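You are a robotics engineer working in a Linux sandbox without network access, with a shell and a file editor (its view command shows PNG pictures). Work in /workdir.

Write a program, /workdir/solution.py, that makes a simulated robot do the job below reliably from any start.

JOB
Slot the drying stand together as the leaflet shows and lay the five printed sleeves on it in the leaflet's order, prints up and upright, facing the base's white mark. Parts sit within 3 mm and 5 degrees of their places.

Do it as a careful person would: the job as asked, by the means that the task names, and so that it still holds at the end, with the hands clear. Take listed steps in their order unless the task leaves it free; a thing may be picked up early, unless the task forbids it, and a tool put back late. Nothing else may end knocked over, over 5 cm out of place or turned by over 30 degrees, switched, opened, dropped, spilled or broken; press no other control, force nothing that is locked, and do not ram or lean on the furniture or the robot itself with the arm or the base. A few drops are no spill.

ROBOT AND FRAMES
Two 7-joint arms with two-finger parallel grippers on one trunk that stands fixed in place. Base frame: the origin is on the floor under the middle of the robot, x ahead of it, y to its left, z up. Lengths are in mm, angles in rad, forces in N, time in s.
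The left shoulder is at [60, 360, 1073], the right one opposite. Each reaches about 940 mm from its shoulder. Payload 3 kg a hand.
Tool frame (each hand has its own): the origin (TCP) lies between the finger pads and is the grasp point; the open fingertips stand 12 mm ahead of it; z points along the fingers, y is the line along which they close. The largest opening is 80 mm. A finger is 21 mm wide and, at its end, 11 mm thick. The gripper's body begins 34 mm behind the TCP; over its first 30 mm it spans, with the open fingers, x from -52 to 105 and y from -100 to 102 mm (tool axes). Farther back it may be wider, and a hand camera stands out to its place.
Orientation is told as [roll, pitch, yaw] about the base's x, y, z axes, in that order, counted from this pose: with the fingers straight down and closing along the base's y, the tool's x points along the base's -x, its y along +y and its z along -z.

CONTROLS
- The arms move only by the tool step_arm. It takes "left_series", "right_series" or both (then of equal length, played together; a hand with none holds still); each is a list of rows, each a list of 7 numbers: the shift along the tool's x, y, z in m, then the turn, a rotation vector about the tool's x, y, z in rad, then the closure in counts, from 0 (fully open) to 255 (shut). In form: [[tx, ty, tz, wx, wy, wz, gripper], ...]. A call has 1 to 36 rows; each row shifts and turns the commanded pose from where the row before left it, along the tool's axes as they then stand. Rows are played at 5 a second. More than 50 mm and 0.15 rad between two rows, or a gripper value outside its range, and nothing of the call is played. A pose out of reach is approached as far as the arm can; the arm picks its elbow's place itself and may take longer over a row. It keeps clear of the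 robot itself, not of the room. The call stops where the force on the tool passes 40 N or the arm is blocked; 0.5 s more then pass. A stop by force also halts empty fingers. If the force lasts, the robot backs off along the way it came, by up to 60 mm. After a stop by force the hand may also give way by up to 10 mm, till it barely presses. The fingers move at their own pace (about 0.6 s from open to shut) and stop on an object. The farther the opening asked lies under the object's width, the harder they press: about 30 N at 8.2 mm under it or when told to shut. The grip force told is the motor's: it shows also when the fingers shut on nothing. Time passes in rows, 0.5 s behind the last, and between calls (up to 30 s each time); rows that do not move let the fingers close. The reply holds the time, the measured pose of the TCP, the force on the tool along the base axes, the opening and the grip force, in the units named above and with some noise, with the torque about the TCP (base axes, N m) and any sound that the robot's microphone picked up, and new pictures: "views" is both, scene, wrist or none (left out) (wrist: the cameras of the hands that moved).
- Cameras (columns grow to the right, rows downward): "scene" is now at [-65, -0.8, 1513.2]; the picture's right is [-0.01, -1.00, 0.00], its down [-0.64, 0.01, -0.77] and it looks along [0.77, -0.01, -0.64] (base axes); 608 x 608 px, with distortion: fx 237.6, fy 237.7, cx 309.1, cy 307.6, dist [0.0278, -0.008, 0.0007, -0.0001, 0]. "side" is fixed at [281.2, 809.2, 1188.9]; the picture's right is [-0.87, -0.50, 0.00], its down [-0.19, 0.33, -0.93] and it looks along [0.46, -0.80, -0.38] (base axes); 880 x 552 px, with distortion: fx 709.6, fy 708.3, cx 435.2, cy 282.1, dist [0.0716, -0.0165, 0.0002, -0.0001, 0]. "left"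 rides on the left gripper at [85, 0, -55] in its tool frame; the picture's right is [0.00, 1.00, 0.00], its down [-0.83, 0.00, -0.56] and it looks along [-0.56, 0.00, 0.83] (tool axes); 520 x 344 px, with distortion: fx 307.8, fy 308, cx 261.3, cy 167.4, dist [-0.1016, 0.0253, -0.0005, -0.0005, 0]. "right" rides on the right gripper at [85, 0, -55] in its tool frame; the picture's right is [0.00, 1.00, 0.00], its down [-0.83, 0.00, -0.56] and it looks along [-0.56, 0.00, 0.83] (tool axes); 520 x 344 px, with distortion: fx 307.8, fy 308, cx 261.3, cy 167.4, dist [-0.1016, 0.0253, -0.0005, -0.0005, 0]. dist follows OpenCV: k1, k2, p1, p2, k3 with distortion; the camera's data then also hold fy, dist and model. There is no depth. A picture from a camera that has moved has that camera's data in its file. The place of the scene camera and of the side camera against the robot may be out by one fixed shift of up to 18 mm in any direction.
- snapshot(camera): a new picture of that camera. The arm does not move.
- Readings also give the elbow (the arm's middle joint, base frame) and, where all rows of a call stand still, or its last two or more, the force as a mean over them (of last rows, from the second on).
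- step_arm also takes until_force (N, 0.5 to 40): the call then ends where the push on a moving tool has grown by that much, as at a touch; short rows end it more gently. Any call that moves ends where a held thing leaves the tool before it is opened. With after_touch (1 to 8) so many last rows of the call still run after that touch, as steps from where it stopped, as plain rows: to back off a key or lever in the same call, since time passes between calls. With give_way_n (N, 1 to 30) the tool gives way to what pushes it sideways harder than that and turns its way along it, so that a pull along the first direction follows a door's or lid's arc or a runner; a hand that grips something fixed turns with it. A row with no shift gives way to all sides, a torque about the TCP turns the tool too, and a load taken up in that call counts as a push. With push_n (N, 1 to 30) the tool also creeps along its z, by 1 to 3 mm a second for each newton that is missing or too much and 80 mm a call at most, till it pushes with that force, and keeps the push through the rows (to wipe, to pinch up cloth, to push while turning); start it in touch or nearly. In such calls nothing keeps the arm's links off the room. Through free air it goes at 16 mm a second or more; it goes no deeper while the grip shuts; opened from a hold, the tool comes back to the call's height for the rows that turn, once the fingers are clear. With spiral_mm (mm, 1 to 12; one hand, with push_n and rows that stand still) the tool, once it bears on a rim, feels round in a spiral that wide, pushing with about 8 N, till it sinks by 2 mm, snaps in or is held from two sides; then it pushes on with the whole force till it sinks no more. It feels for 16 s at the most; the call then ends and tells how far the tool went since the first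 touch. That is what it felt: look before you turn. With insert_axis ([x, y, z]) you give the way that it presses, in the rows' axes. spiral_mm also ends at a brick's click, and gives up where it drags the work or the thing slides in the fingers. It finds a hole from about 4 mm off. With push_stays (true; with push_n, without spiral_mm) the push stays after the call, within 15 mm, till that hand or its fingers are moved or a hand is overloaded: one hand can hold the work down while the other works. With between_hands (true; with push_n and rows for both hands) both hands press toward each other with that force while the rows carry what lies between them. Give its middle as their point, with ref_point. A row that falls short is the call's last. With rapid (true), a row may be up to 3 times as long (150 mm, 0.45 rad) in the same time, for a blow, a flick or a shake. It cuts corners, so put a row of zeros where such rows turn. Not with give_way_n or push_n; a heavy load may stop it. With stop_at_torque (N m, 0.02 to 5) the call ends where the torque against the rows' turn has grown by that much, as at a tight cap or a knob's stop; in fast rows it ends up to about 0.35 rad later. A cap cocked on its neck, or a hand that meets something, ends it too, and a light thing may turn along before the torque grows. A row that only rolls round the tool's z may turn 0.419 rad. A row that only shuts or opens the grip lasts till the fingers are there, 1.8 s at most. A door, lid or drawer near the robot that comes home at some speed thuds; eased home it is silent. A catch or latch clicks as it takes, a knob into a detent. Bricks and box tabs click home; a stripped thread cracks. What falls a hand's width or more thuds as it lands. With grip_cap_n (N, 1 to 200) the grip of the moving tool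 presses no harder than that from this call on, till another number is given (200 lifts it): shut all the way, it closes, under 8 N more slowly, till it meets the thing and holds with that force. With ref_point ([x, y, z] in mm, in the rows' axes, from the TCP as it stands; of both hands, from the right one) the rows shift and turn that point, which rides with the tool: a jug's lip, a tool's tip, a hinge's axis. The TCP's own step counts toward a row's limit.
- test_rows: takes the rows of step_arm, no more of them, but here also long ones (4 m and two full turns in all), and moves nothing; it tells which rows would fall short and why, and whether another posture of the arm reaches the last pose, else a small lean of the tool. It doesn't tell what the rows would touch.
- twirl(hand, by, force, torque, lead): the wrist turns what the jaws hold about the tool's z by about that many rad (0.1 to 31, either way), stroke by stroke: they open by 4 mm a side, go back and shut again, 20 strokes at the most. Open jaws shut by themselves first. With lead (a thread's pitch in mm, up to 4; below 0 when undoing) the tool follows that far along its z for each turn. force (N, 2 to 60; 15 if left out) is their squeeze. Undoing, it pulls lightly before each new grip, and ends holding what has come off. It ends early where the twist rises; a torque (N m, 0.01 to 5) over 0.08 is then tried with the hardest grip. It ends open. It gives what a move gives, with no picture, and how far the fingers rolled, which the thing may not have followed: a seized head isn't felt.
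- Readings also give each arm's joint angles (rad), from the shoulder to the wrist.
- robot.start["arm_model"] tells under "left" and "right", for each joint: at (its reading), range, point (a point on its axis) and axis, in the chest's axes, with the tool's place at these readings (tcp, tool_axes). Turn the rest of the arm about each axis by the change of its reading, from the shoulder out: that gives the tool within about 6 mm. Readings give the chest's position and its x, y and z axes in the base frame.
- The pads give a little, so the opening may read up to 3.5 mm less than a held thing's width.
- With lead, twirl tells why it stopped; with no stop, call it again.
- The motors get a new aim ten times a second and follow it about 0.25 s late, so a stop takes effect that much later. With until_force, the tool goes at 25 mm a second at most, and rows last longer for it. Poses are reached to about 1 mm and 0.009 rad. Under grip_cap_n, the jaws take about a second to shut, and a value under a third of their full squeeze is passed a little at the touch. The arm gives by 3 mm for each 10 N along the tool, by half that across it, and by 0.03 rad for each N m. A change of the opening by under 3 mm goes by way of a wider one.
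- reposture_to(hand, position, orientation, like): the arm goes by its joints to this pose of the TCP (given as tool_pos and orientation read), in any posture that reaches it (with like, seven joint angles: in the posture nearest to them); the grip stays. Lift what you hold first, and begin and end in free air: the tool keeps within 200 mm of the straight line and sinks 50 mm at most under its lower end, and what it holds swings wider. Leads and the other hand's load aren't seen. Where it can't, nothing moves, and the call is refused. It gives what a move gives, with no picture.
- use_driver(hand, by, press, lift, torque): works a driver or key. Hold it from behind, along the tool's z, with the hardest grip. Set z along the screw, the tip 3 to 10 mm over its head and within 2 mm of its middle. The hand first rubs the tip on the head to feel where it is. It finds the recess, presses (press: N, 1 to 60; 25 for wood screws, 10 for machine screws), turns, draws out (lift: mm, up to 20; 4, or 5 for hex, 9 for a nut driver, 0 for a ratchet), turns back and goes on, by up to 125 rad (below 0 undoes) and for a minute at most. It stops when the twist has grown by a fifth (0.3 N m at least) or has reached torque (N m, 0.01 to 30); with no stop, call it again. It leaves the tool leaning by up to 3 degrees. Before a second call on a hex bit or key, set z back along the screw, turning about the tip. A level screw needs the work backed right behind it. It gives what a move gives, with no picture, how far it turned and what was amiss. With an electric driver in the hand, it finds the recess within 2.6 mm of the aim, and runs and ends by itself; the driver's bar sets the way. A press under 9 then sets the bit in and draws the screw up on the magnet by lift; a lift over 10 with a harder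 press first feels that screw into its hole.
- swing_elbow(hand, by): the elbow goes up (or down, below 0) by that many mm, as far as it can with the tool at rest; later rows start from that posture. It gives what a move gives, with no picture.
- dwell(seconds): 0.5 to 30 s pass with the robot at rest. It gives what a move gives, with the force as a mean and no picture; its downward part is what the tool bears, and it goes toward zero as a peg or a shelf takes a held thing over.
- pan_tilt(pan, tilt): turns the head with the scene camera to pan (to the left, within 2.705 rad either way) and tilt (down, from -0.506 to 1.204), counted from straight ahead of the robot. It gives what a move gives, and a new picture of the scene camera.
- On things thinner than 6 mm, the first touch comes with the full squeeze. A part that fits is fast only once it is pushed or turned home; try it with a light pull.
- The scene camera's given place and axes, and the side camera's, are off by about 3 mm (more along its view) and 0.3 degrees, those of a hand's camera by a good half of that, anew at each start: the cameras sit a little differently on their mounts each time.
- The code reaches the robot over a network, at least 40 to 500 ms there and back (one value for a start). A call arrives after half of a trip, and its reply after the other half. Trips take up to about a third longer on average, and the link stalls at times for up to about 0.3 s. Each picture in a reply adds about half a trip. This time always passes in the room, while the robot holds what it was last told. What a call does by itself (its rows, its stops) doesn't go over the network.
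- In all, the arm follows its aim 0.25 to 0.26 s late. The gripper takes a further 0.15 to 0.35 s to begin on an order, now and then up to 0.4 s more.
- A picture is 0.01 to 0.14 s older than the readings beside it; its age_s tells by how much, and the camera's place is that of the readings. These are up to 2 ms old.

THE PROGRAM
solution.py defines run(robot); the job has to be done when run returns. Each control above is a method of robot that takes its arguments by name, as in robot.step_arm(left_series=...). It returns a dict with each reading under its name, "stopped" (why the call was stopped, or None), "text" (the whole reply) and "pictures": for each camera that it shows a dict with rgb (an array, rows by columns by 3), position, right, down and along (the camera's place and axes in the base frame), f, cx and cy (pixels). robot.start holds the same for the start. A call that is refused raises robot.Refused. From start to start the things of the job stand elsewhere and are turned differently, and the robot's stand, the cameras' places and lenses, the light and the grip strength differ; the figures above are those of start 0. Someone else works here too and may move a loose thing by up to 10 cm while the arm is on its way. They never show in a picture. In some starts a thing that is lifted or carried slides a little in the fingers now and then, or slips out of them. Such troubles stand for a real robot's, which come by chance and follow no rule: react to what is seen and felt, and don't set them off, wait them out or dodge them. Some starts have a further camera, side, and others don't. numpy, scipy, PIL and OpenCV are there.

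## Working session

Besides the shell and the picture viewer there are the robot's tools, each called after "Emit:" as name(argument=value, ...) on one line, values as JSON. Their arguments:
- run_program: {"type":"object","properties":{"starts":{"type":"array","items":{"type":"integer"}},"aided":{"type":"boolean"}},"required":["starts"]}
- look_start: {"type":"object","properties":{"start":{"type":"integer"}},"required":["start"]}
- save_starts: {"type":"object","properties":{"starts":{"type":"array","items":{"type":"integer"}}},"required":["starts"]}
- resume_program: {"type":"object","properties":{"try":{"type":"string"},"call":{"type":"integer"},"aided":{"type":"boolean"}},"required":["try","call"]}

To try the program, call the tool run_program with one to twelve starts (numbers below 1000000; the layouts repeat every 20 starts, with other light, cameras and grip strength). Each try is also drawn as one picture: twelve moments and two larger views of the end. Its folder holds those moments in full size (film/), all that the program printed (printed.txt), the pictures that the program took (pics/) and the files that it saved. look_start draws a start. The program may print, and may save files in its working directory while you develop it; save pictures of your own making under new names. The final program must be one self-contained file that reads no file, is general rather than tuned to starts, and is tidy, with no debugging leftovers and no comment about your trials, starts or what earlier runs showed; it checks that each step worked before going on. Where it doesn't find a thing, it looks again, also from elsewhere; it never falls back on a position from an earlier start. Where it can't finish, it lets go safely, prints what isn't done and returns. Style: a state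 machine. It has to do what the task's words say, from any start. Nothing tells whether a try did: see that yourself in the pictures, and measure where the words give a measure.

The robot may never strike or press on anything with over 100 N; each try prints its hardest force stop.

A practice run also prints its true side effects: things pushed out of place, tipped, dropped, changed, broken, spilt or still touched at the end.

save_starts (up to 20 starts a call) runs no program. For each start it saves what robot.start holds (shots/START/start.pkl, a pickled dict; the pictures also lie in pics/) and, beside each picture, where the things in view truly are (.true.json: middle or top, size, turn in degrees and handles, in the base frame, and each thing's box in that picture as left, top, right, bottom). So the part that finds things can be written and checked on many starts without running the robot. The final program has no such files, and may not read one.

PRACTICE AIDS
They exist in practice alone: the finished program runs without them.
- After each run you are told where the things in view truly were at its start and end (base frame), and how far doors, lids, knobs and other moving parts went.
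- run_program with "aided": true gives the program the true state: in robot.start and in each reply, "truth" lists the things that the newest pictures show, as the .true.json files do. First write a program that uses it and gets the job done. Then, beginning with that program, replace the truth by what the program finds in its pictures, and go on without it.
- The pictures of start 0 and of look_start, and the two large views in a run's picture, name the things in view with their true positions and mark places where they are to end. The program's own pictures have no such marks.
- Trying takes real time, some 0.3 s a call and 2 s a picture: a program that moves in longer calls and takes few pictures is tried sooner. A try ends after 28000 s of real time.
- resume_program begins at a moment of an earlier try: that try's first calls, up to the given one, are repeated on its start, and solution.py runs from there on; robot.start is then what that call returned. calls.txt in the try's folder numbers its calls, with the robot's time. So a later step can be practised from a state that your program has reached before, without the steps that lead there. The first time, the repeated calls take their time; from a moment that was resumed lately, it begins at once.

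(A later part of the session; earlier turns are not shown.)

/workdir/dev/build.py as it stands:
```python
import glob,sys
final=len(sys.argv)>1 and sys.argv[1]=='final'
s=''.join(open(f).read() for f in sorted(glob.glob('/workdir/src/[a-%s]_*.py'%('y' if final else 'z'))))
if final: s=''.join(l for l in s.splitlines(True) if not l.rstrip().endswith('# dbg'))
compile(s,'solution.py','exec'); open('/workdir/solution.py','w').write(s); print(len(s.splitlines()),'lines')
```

Emit:
run_program(starts=[151,161,162,163,164,165,166,167,168,178], aided=false)

```text
start 151: the program ran to its end; ended at 726 s after 430 calls; force stops 0; side effects: none; picture: runs/031_start151/film.png
truly, at the start (base frame, mm): stand base middle [565.0, 96.0, 753.0], turned -86.0 degrees; cross bearer middle [562.0, 374.0, 772.0], turned 0.0 degrees; cross bearer middle [562.0, 338.0, 772.0], turned 0.0 degrees; cross bearer middle [562.0, 302.0, 772.0], turned 0.0 degrees; toothed rail middle [562.0, 446.0, 776.0], turned 0.0 degrees; side guard middle [562.0, 518.0, 776.0], turned 0.0 degrees; toothed rail middle [562.0, 410.0, 776.0], turned 0.0 degrees; side guard middle [562.0, 482.0, 776.0], turned 0.0 degrees; orange printed sleeve middle [658.0, -210.0, 759.0], turned -90.0 degrees; green printed sleeve middle [454.0, -210.0, 759.0], turned -90.0 degrees; purple printed sleeve middle [726.0, -210.0, 759.0], turned -90.0 degrees; red printed sleeve middle [590.0, -210.0, 759.0], turned -90.0 degrees; blue printed sleeve middle [522.0, -210.0, 759.0], turned -90.0 degrees; sleeve board middle [590.0, -210.0, 749.0], turned -90.0 degrees; slat board middle [562.0, 410.0, 749.0], turned -90.0 degrees; leaflet middle [892.0, 74.0, 873.0], turned -95.0 degrees
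truly, at the end (base frame, mm): stand base middle [564.0, 96.0, 753.0], turned -86.0 degrees; cross bearer middle [464.0, 89.0, 779.0], turned -86.0 degrees; cross bearer middle [564.0, 95.0, 779.0], turned -86.0 degrees; cross bearer middle [663.0, 102.0, 779.0], turned -86.0 degrees; toothed rail middle [569.0, 25.0, 803.0], turned 4.0 degrees; side guard middle [572.0, -38.0, 803.0], turned 4.0 degrees; toothed rail middle [559.0, 165.0, 803.0], turned 4.0 degrees; side guard middle [554.0, 228.0, 803.0], turned 4.0 degrees; orange printed sleeve middle [467.0, 89.0, 821.0], turned -86.0 degrees; green printed sleeve middle [517.0, 91.0, 821.0], turned -86.0 degrees; purple printed sleeve middle [567.0, 95.0, 821.0], turned -86.0 degrees; red printed sleeve middle [617.0, 99.0, 821.0], turned -86.0 degrees; blue printed sleeve middle [667.0, 102.0, 821.0], turned -86.0 degrees; slat board middle [562.0, 410.0, 749.0], turned -90.0 degrees
all done

start 161: the program ran to its end; ended at 884 s after 454 calls; force stops 0; side effects: none; picture: runs/031_start161/film.png
truly, at the start (base frame, mm): stand base middle [459.0, 39.0, 753.0], turned -91.0 degrees; cross bearer middle [462.0, 324.0, 772.0], turned 0.0 degrees; cross bearer middle [462.0, 288.0, 772.0], turned 0.0 degrees; cross bearer middle [462.0, 252.0, 772.0], turned 0.0 degrees; toothed rail middle [462.0, 396.0, 776.0], turned 0.0 degrees; side guard middle [462.0, 468.0, 776.0], turned 0.0 degrees; toothed rail middle [462.0, 360.0, 776.0], turned 0.0 degrees; side guard middle [462.0, 432.0, 776.0], turned 0.0 degrees; orange printed sleeve middle [528.0, -263.0, 759.0], turned -90.0 degrees; green printed sleeve middle [324.0, -263.0, 759.0], turned -90.0 degrees; purple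 printed sleeve middle [596.0, -263.0, 759.0], turned -90.0 degrees; red printed sleeve middle [460.0, -263.0, 759.0], turned -90.0 degrees; blue printed sleeve middle [392.0, -263.0, 759.0], turned -90.0 degrees; sleeve board middle [460.0, -263.0, 749.0], turned -90.0 degrees; slat board middle [462.0, 360.0, 749.0], turned -90.0 degrees; leaflet middle [798.0, 75.0, 873.0], turned -92.0 degrees
truly, at the end (base frame, mm): stand base middle [459.0, 39.0, 753.0], turned -91.0 degrees; cross bearer middle [358.0, 41.0, 779.0], turned -91.0 degrees; cross bearer middle [458.0, 39.0, 779.0], turned -91.0 degrees; cross bearer middle [558.0, 37.0, 779.0], turned -91.0 degrees; toothed rail middle [457.0, -31.0, 803.0], turned -1.0 degrees; side guard middle [456.0, -94.0, 803.0], turned -1.0 degrees; toothed rail middle [460.0, 109.0, 803.0], turned -1.0 degrees; side guard middle [461.0, 171.0, 803.0], turned -1.0 degrees; orange printed sleeve middle [362.0, 40.0, 821.0], turned -91.0 degrees; green printed sleeve middle [412.0, 39.0, 821.0], turned -91.0 degrees; purple printed sleeve middle [462.0, 37.0, 821.0], turned -91.0 degrees; red printed sleeve middle [512.0, 37.0, 821.0], turned -91.0 degrees; blue printed sleeve middle [562.0, 35.0, 821.0], turned -91.0 degrees; slat board middle [462.0, 360.0, 749.0], turned -90.0 degrees; sleeve board middle [460.0, -263.0, 749.0], turned -90.0 degrees
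all done

start 162: the program ran to its end; ended at 705 s after 463 calls; force stops 0; side effects: none; picture: runs/031_start162/film.png
truly, at the start (base frame, mm): stand base middle [503.0, 105.0, 753.0], turned -90.0 degrees; cross bearer middle [522.0, 373.0, 772.0], turned -2.0 degrees; cross bearer middle [521.0, 337.0, 772.0], turned -2.0 degrees; cross bearer middle [519.0, 301.0, 772.0], turned -2.0 degrees; toothed rail middle [525.0, 445.0, 776.0], turned -2.0 degrees; side guard middle [527.0, 517.0, 776.0], turned -2.0 degrees; toothed rail middle [523.0, 409.0, 776.0], turned -2.0 degrees; side guard middle [526.0, 481.0, 776.0], turned -2.0 degrees; orange printed sleeve middle [600.0, -211.0, 759.0], turned -95.0 degrees; green printed sleeve middle [397.0, -193.0, 759.0], turned -95.0 degrees; purple printed sleeve middle [668.0, -217.0, 759.0], turned -95.0 degrees; red printed sleeve middle [532.0, -205.0, 759.0], turned -95.0 degrees; blue printed sleeve middle [465.0, -199.0, 759.0], turned -95.0 degrees; sleeve board middle [532.0, -205.0, 749.0], turned -95.0 degrees; slat board middle [523.0, 409.0, 749.0], turned -92.0 degrees; leaflet middle [840.0, 79.0, 873.0], turned -88.0 degrees
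truly, at the end (base frame, mm): stand base middle [503.0, 105.0, 753.0], turned -90.0 degrees; cross bearer middle [403.0, 105.0, 779.0], turned -90.0 degrees; cross bearer middle [503.0, 105.0, 779.0], turned -90.0 degrees; cross bearer middle [603.0, 105.0, 779.0], turned -90.0 degrees; toothed rail middle [503.0, 34.0, 803.0], turned 0.0 degrees; side guard middle [504.0, -29.0, 803.0], turned 0.0 degrees; toothed rail middle [503.0, 174.0, 803.0], turned 0.0 degrees; side guard middle [503.0, 237.0, 803.0], turned 0.0 degrees; orange printed sleeve middle [407.0, 104.0, 821.0], turned -90.0 degrees; green printed sleeve middle [457.0, 104.0, 821.0], turned -90.0 degrees; purple printed sleeve middle [507.0, 104.0, 821.0], turned -90.0 degrees; red printed sleeve middle [557.0, 103.0, 821.0], turned -90.0 degrees; blue printed sleeve middle [607.0, 105.0, 821.0], turned -90.0 degrees; slat board middle [523.0, 409.0, 749.0], turned -92.0 degrees; sleeve board middle [532.0, -205.0, 749.0], turned -95.0 degrees
pick: the orange has left the fingers
all done

start 163: the program ran to its end; ended at 771 s after 440 calls; force stops 0; side effects: none; picture: runs/031_start163/film.png
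truly, at the start (base frame, mm): stand base middle [598.0, -50.0, 753.0], turned -91.0 degrees; cross bearer middle [621.0, 224.0, 772.0], turned 0.0 degrees; cross bearer middle [621.0, 188.0, 772.0], turned 0.0 degrees; cross bearer middle [620.0, 152.0, 772.0], turned 0.0 degrees; toothed rail middle [621.0, 296.0, 776.0], turned 0.0 degrees; side guard middle [621.0, 368.0, 776.0], turned 0.0 degrees; toothed rail middle [621.0, 260.0, 776.0], turned 0.0 degrees; side guard middle [621.0, 332.0, 776.0], turned 0.0 degrees; orange printed sleeve middle [682.0, -378.0, 759.0], turned -87.0 degrees; green printed sleeve middle [478.0, -390.0, 759.0], turned -87.0 degrees; purple printed sleeve middle [750.0, -375.0, 759.0], turned -87.0 degrees; red printed sleeve middle [614.0, -382.0, 759.0], turned -87.0 degrees; blue printed sleeve middle [546.0, -386.0, 759.0], turned -87.0 degrees; slat board middle [621.0, 260.0, 749.0], turned -90.0 degrees; sleeve board middle [614.0, -382.0, 749.0], turned -87.0 degrees; leaflet middle [928.0, -23.0, 873.0], turned -92.0 degrees
truly, at the end (base frame, mm): stand base middle [598.0, -49.0, 753.0], turned -91.0 degrees; cross bearer middle [498.0, -47.0, 779.0], turned -91.0 degrees; cross bearer middle [598.0, -49.0, 779.0], turned -91.0 degrees; cross bearer middle [698.0, -52.0, 779.0], turned -91.0 degrees; toothed rail middle [596.0, -119.0, 803.0], turned -1.0 degrees; side guard middle [595.0, -183.0, 803.0], turned -1.0 degrees; toothed rail middle [600.0, 21.0, 803.0], turned -1.0 degrees; side guard middle [601.0, 83.0, 803.0], turned -1.0 degrees; orange printed sleeve middle [501.0, -48.0, 821.0], turned -91.0 degrees; green printed sleeve middle [551.0, -49.0, 821.0], turned -91.0 degrees; purple printed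 sleeve middle [601.0, -51.0, 821.0], turned -91.0 degrees; red printed sleeve middle [651.0, -51.0, 821.0], turned -91.0 degrees; blue printed sleeve middle [701.0, -53.0, 821.0], turned -91.0 degrees; sleeve board middle [614.0, -382.0, 749.0], turned -87.0 degrees
all done

start 164: the program ran to its end; ended at 746 s after 459 calls; force stops 0; side effects: none; picture: runs/031_start164/film.png
truly, at the start (base frame, mm): stand base middle [671.0, 104.0, 753.0], turned -88.0 degrees; cross bearer middle [677.0, 369.0, 772.0], turned 0.0 degrees; cross bearer middle [677.0, 333.0, 772.0], turned 0.0 degrees; cross bearer middle [677.0, 297.0, 772.0], turned 0.0 degrees; toothed rail middle [676.0, 441.0, 776.0], turned 0.0 degrees; side guard middle [676.0, 512.0, 776.0], turned 0.0 degrees; toothed rail middle [676.0, 405.0, 776.0], turned 0.0 degrees; side guard middle [676.0, 476.0, 776.0], turned 0.0 degrees; orange printed sleeve middle [725.0, -235.0, 759.0], turned -90.0 degrees; green printed sleeve middle [521.0, -235.0, 759.0], turned -90.0 degrees; purple printed sleeve middle [793.0, -235.0, 759.0], turned -90.0 degrees; red printed sleeve middle [657.0, -235.0, 759.0], turned -90.0 degrees; blue printed sleeve middle [589.0, -235.0, 759.0], turned -90.0 degrees; sleeve board middle [657.0, -235.0, 749.0], turned -90.0 degrees
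truly, at the end (base frame, mm): stand base middle [671.0, 104.0, 753.0], turned -88.0 degrees; cross bearer middle [571.0, 99.0, 779.0], turned -88.0 degrees; cross bearer middle [671.0, 103.0, 779.0], turned -88.0 degrees; cross bearer middle [771.0, 107.0, 779.0], turned -88.0 degrees; toothed rail middle [674.0, 33.0, 803.0], turned 3.0 degrees; side guard middle [677.0, -30.0, 803.0], turned 2.0 degrees; toothed rail middle [669.0, 173.0, 803.0], turned 2.0 degrees; side guard middle [666.0, 236.0, 803.0], turned 2.0 degrees; orange printed sleeve middle [575.0, 98.0, 821.0], turned -88.0 degrees; green printed sleeve middle [625.0, 101.0, 821.0], turned -88.0 degrees; purple printed sleeve middle [675.0, 103.0, 821.0], turned -88.0 degrees; red printed sleeve middle [725.0, 105.0, 821.0], turned -88.0 degrees; blue printed sleeve middle [775.0, 107.0, 821.0], turned -88.0 degrees
carry: the purple has left the fingers
shove: the purple has to be moved
all done

start 165: the program ran to its end; ended at 747 s after 431 calls; force stops 0; side effects: none; picture: runs/031_start165/film.png
truly, at the start (base frame, mm): stand base middle [486.0, 113.0, 753.0], turned -90.0 degrees; cross bearer middle [462.0, 374.0, 772.0], turned 0.0 degrees; cross bearer middle [462.0, 338.0, 772.0], turned 0.0 degrees; cross bearer middle [462.0, 302.0, 772.0], turned 0.0 degrees; toothed rail middle [462.0, 446.0, 776.0], turned 0.0 degrees; side guard middle [462.0, 518.0, 776.0], turned 0.0 degrees; toothed rail middle [462.0, 410.0, 776.0], turned 0.0 degrees; side guard middle [462.0, 482.0, 776.0], turned 0.0 degrees; orange printed sleeve middle [537.0, -221.0, 759.0], turned -88.0 degrees; green printed sleeve middle [333.0, -228.0, 759.0], turned -88.0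 degrees; purple printed sleeve middle [605.0, -218.0, 759.0], turned -88.0 degrees; red printed sleeve middle [469.0, -223.0, 759.0], turned -88.0 degrees; blue printed sleeve middle [401.0, -226.0, 759.0], turned -88.0 degrees; slat board middle [462.0, 410.0, 749.0], turned -90.0 degrees; sleeve board middle [469.0, -223.0, 749.0], turned -88.0 degrees; leaflet middle [788.0, 82.0, 873.0], turned -90.0 degrees
truly, at the end (base frame, mm): stand base middle [486.0, 113.0, 753.0], turned -89.0 degrees; cross bearer middle [386.0, 111.0, 779.0], turned -89.0 degrees; cross bearer middle [486.0, 112.0, 779.0], turned -89.0 degrees; cross bearer middle [586.0, 113.0, 779.0], turned -89.0 degrees; toothed rail middle [487.0, 43.0, 803.0], turned 1.0 degrees; side guard middle [488.0, -21.0, 803.0], turned 1.0 degrees; toothed rail middle [485.0, 182.0, 803.0], turned 1.0 degrees; side guard middle [484.0, 245.0, 803.0], turned 0.0 degrees; orange printed sleeve middle [389.0, 111.0, 821.0], turned -89.0 degrees; green printed sleeve middle [439.0, 112.0, 821.0], turned -89.0 degrees; purple printed sleeve middle [489.0, 112.0, 821.0], turned -89.0 degrees; red printed sleeve middle [539.0, 112.0, 821.0], turned -89.0 degrees; blue printed sleeve middle [589.0, 112.0, 821.0], turned -89.0 degrees; slat board middle [462.0, 410.0, 749.0], turned -90.0 degrees; sleeve board middle [469.0, -223.0, 749.0], turned -88.0 degrees
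all done

start 166: the program ran to its end; ended at 647 s after 434 calls; force stops 0; side effects: none; picture: runs/031_start166/film.png
truly, at the start (base frame, mm): stand base middle [687.0, -1.0, 753.0], turned -92.0 degrees; cross bearer middle [672.0, 277.0, 772.0], turned 3.0 degrees; cross bearer middle [674.0, 241.0, 772.0], turned 3.0 degrees; cross bearer middle [676.0, 205.0, 772.0], turned 3.0 degrees; toothed rail middle [667.0, 349.0, 776.0], turned 3.0 degrees; side guard middle [663.0, 421.0, 776.0], turned 3.0 degrees; toothed rail middle [669.0, 313.0, 776.0], turned 3.0 degrees; side guard middle [665.0, 385.0, 776.0], turned 3.0 degrees; orange printed sleeve middle [722.0, -339.0, 759.0], turned -92.0 degrees; green printed sleeve middle [518.0, -333.0, 759.0], turned -92.0 degrees; purple printed sleeve middle [790.0, -341.0, 759.0], turned -92.0 degrees; red printed sleeve middle [654.0, -337.0, 759.0], turned -92.0 degrees; blue printed sleeve middle [586.0, -335.0, 759.0], turned -92.0 degrees; slat board middle [669.0, 313.0, 749.0], turned -87.0 degrees; sleeve board middle [654.0, -337.0, 749.0], turned -92.0 degrees
truly, at the end (base frame, mm): stand base middle [687.0, -1.0, 753.0], turned -92.0 degrees; cross bearer middle [587.0, 3.0, 779.0], turned -92.0 degrees; cross bearer middle [687.0, -1.0, 779.0], turned -92.0 degrees; cross bearer middle [787.0, -5.0, 779.0], turned -92.0 degrees; toothed rail middle [685.0, -72.0, 803.0], turned -2.0 degrees; side guard middle [682.0, -135.0, 803.0], turned -2.0 degrees; toothed rail middle [690.0, 69.0, 803.0], turned -2.0 degrees; side guard middle [693.0, 132.0, 803.0], turned -2.0 degrees; orange printed sleeve middle [591.0, 1.0, 821.0], turned -92.0 degrees; green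 printed sleeve middle [641.0, -1.0, 821.0], turned -92.0 degrees; purple printed sleeve middle [691.0, -2.0, 821.0], turned -92.0 degrees; red printed sleeve middle [741.0, -4.0, 821.0], turned -92.0 degrees; blue printed sleeve middle [791.0, -6.0, 821.0], turned -92.0 degrees
all done

start 167: the program ran to its end; ended at 729 s after 414 calls; force stops 0; side effects: none; picture: runs/031_start167/film.png
truly, at the start (base frame, mm): stand base middle [589.0, -63.0, 753.0], turned -91.0 degrees; cross bearer middle [578.0, 227.0, 772.0], turned 1.0 degrees; cross bearer middle [579.0, 191.0, 772.0], turned 1.0 degrees; cross bearer middle [579.0, 155.0, 772.0], turned 1.0 degrees; toothed rail middle [577.0, 299.0, 776.0], turned 1.0 degrees; side guard middle [576.0, 370.0, 776.0], turned 1.0 degrees; toothed rail middle [578.0, 263.0, 776.0], turned 1.0 degrees; side guard middle [577.0, 335.0, 776.0], turned 1.0 degrees; orange printed sleeve middle [632.0, -363.0, 759.0], turned -89.0 degrees; green printed sleeve middle [428.0, -365.0, 759.0], turned -89.0 degrees; purple printed sleeve middle [700.0, -362.0, 759.0], turned -89.0 degrees; red printed sleeve middle [564.0, -364.0, 759.0], turned -89.0 degrees; blue printed sleeve middle [496.0, -365.0, 759.0], turned -89.0 degrees; slat board middle [578.0, 263.0, 749.0], turned -89.0 degrees; sleeve board middle [564.0, -364.0, 749.0], turned -89.0 degrees
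truly, at the end (base frame, mm): stand base middle [589.0, -63.0, 753.0], turned -91.0 degrees; cross bearer middle [489.0, -61.0, 779.0], turned -91.0 degrees; cross bearer middle [589.0, -62.0, 779.0], turned -91.0 degrees; cross bearer middle [689.0, -64.0, 779.0], turned -91.0 degrees; toothed rail middle [588.0, -132.0, 803.0], turned -1.0 degrees; side guard middle [588.0, -195.0, 803.0], turned -1.0 degrees; toothed rail middle [590.0, 8.0, 803.0], turned -1.0 degrees; side guard middle [591.0, 71.0, 803.0], turned -1.0 degrees; orange printed sleeve middle [492.0, -61.0, 821.0], turned -91.0 degrees; green printed sleeve middle [542.0, -62.0, 821.0], turned -91.0 degrees; purple printed sleeve middle [592.0, -63.0, 821.0], turned -91.0 degrees; red printed sleeve middle [642.0, -64.0, 821.0], turned -91.0 degrees; blue printed sleeve middle [692.0, -64.0, 821.0], turned -91.0 degrees; sleeve board middle [564.0, -364.0, 749.0], turned -89.0 degrees; slat board middle [578.0, 263.0, 749.0], turned -89.0 degrees
all done

start 168: the program ran to its end; ended at 694 s after 456 calls; force stops 0; side effects: none; picture: runs/031_start168/film.png
truly, at the start (base frame, mm): stand base middle [564.0, -60.0, 753.0], turned -93.0 degrees; cross bearer middle [562.0, 224.0, 772.0], turned 0.0 degrees; cross bearer middle [562.0, 188.0, 772.0], turned 0.0 degrees; cross bearer middle [562.0, 152.0, 772.0], turned 0.0 degrees; toothed rail middle [562.0, 296.0, 776.0], turned 0.0 degrees; side guard middle [562.0, 368.0, 776.0], turned 0.0 degrees; toothed rail middle [562.0, 260.0, 776.0], turned 0.0 degrees; side guard middle [562.0, 332.0, 776.0], turned 0.0 degrees; orange printed sleeve middle [654.0, -372.0, 759.0], turned -92.0 degrees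; green printed sleeve middle [450.0, -364.0, 759.0], turned -92.0 degrees; purple printed sleeve middle [722.0, -374.0, 759.0], turned -92.0 degrees; red printed sleeve middle [586.0, -369.0, 759.0], turned -92.0 degrees; blue printed sleeve middle [518.0, -367.0, 759.0], turned -92.0 degrees; slat board middle [562.0, 260.0, 749.0], turned -90.0 degrees; sleeve board middle [586.0, -369.0, 749.0], turned -92.0 degrees; leaflet middle [913.0, -23.0, 873.0], turned -90.0 degrees
truly, at the end (base frame, mm): stand base middle [563.0, -59.0, 753.0], turned -92.0 degrees; cross bearer middle [463.0, -55.0, 779.0], turned -93.0 degrees; cross bearer middle [563.0, -59.0, 779.0], turned -93.0 degrees; cross bearer middle [663.0, -63.0, 779.0], turned -93.0 degrees; toothed rail middle [560.0, -128.0, 803.0], turned -2.0 degrees; side guard middle [556.0, -191.0, 803.0], turned -2.0 degrees; toothed rail middle [566.0, 11.0, 803.0], turned -2.0 degrees; side guard middle [569.0, 74.0, 803.0], turned -2.0 degrees; orange printed sleeve middle [466.0, -54.0, 821.0], turned -93.0 degrees; green printed sleeve middle [516.0, -57.0, 821.0], turned -93.0 degrees; purple printed sleeve middle [566.0, -59.0, 821.0], turned -93.0 degrees; red printed sleeve middle [616.0, -61.0, 821.0], turned -93.0 degrees; blue printed sleeve middle [666.0, -64.0, 821.0], turned -93.0 degrees; sleeve board middle [586.0, -369.0, 749.0], turned -92.0 degrees; slat board middle [562.0, 260.0, 749.0], turned -90.0 degrees
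all done

start 178: the program ran to its end; ended at 717 s after 450 calls; force stops 0; side effects: none; picture: runs/031_start178/film.png
truly, at the start (base frame, mm): stand base middle [574.0, 60.0, 753.0], turned 88.0 degrees; cross bearer middle [612.0, 324.0, 772.0], turned 0.0 degrees; cross bearer middle [612.0, 288.0, 772.0], turned 0.0 degrees; cross bearer middle [612.0, 252.0, 772.0], turned 0.0 degrees; toothed rail middle [612.0, 396.0, 776.0], turned 0.0 degrees; side guard middle [612.0, 468.0, 776.0], turned 0.0 degrees; toothed rail middle [612.0, 360.0, 776.0], turned 0.0 degrees; side guard middle [612.0, 432.0, 776.0], turned 0.0 degrees; orange printed sleeve middle [691.0, -281.0, 759.0], turned -90.0 degrees; green printed sleeve middle [487.0, -282.0, 759.0], turned -90.0 degrees; purple printed sleeve middle [759.0, -280.0, 759.0], turned -90.0 degrees; red printed sleeve middle [623.0, -281.0, 759.0], turned -90.0 degrees; blue printed sleeve middle [555.0, -282.0, 759.0], turned -90.0 degrees; sleeve board middle [623.0, -281.0, 749.0], turned -90.0 degrees; slat board middle [612.0, 360.0, 749.0], turned -90.0 degrees
truly, at the end (base frame, mm): stand base middle [574.0, 60.0, 753.0], turned 88.0 degrees; cross bearer middle [474.0, 63.0, 779.0], turned -92.0 degrees; cross bearer middle [574.0, 60.0, 779.0], turned -92.0 degrees; cross bearer middle [674.0, 56.0, 779.0], turned -92.0 degrees; toothed rail middle [572.0, -10.0, 803.0], turned 178.0 degrees; side guard middle [569.0, -73.0, 803.0], turned -2.0 degrees; toothed rail middle [576.0, 130.0, 803.0], turned 178.0 degrees; side guard middle [577.0, 192.0, 803.0], turned -2.0 degrees; orange printed sleeve middle [671.0, 58.0, 821.0], turned 88.0 degrees; green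 printed sleeve middle [621.0, 58.0, 821.0], turned 88.0 degrees; purple printed sleeve middle [571.0, 60.0, 821.0], turned 88.0 degrees; red printed sleeve middle [521.0, 62.0, 821.0], turned 88.0 degrees; blue printed sleeve middle [471.0, 64.0, 821.0], turned 88.0 degrees; slat board middle [612.0, 360.0, 749.0], turned -90.0 degrees
all done
```

```bash
cd /workdir && python3 dev/build.py final && wc -l solution.py && awk 'length>120' solution.py | head && python3 dev/unused.py; grep -n "dbg\|debug\|DROP\|truth" solution.py | head
```

```text
1964 lines
1964 solution.py
def survey 1675
def choose 1694
def pick 1805
def carry 1835
def check 1885
def review 1910
def recover 1926
attrs []
```

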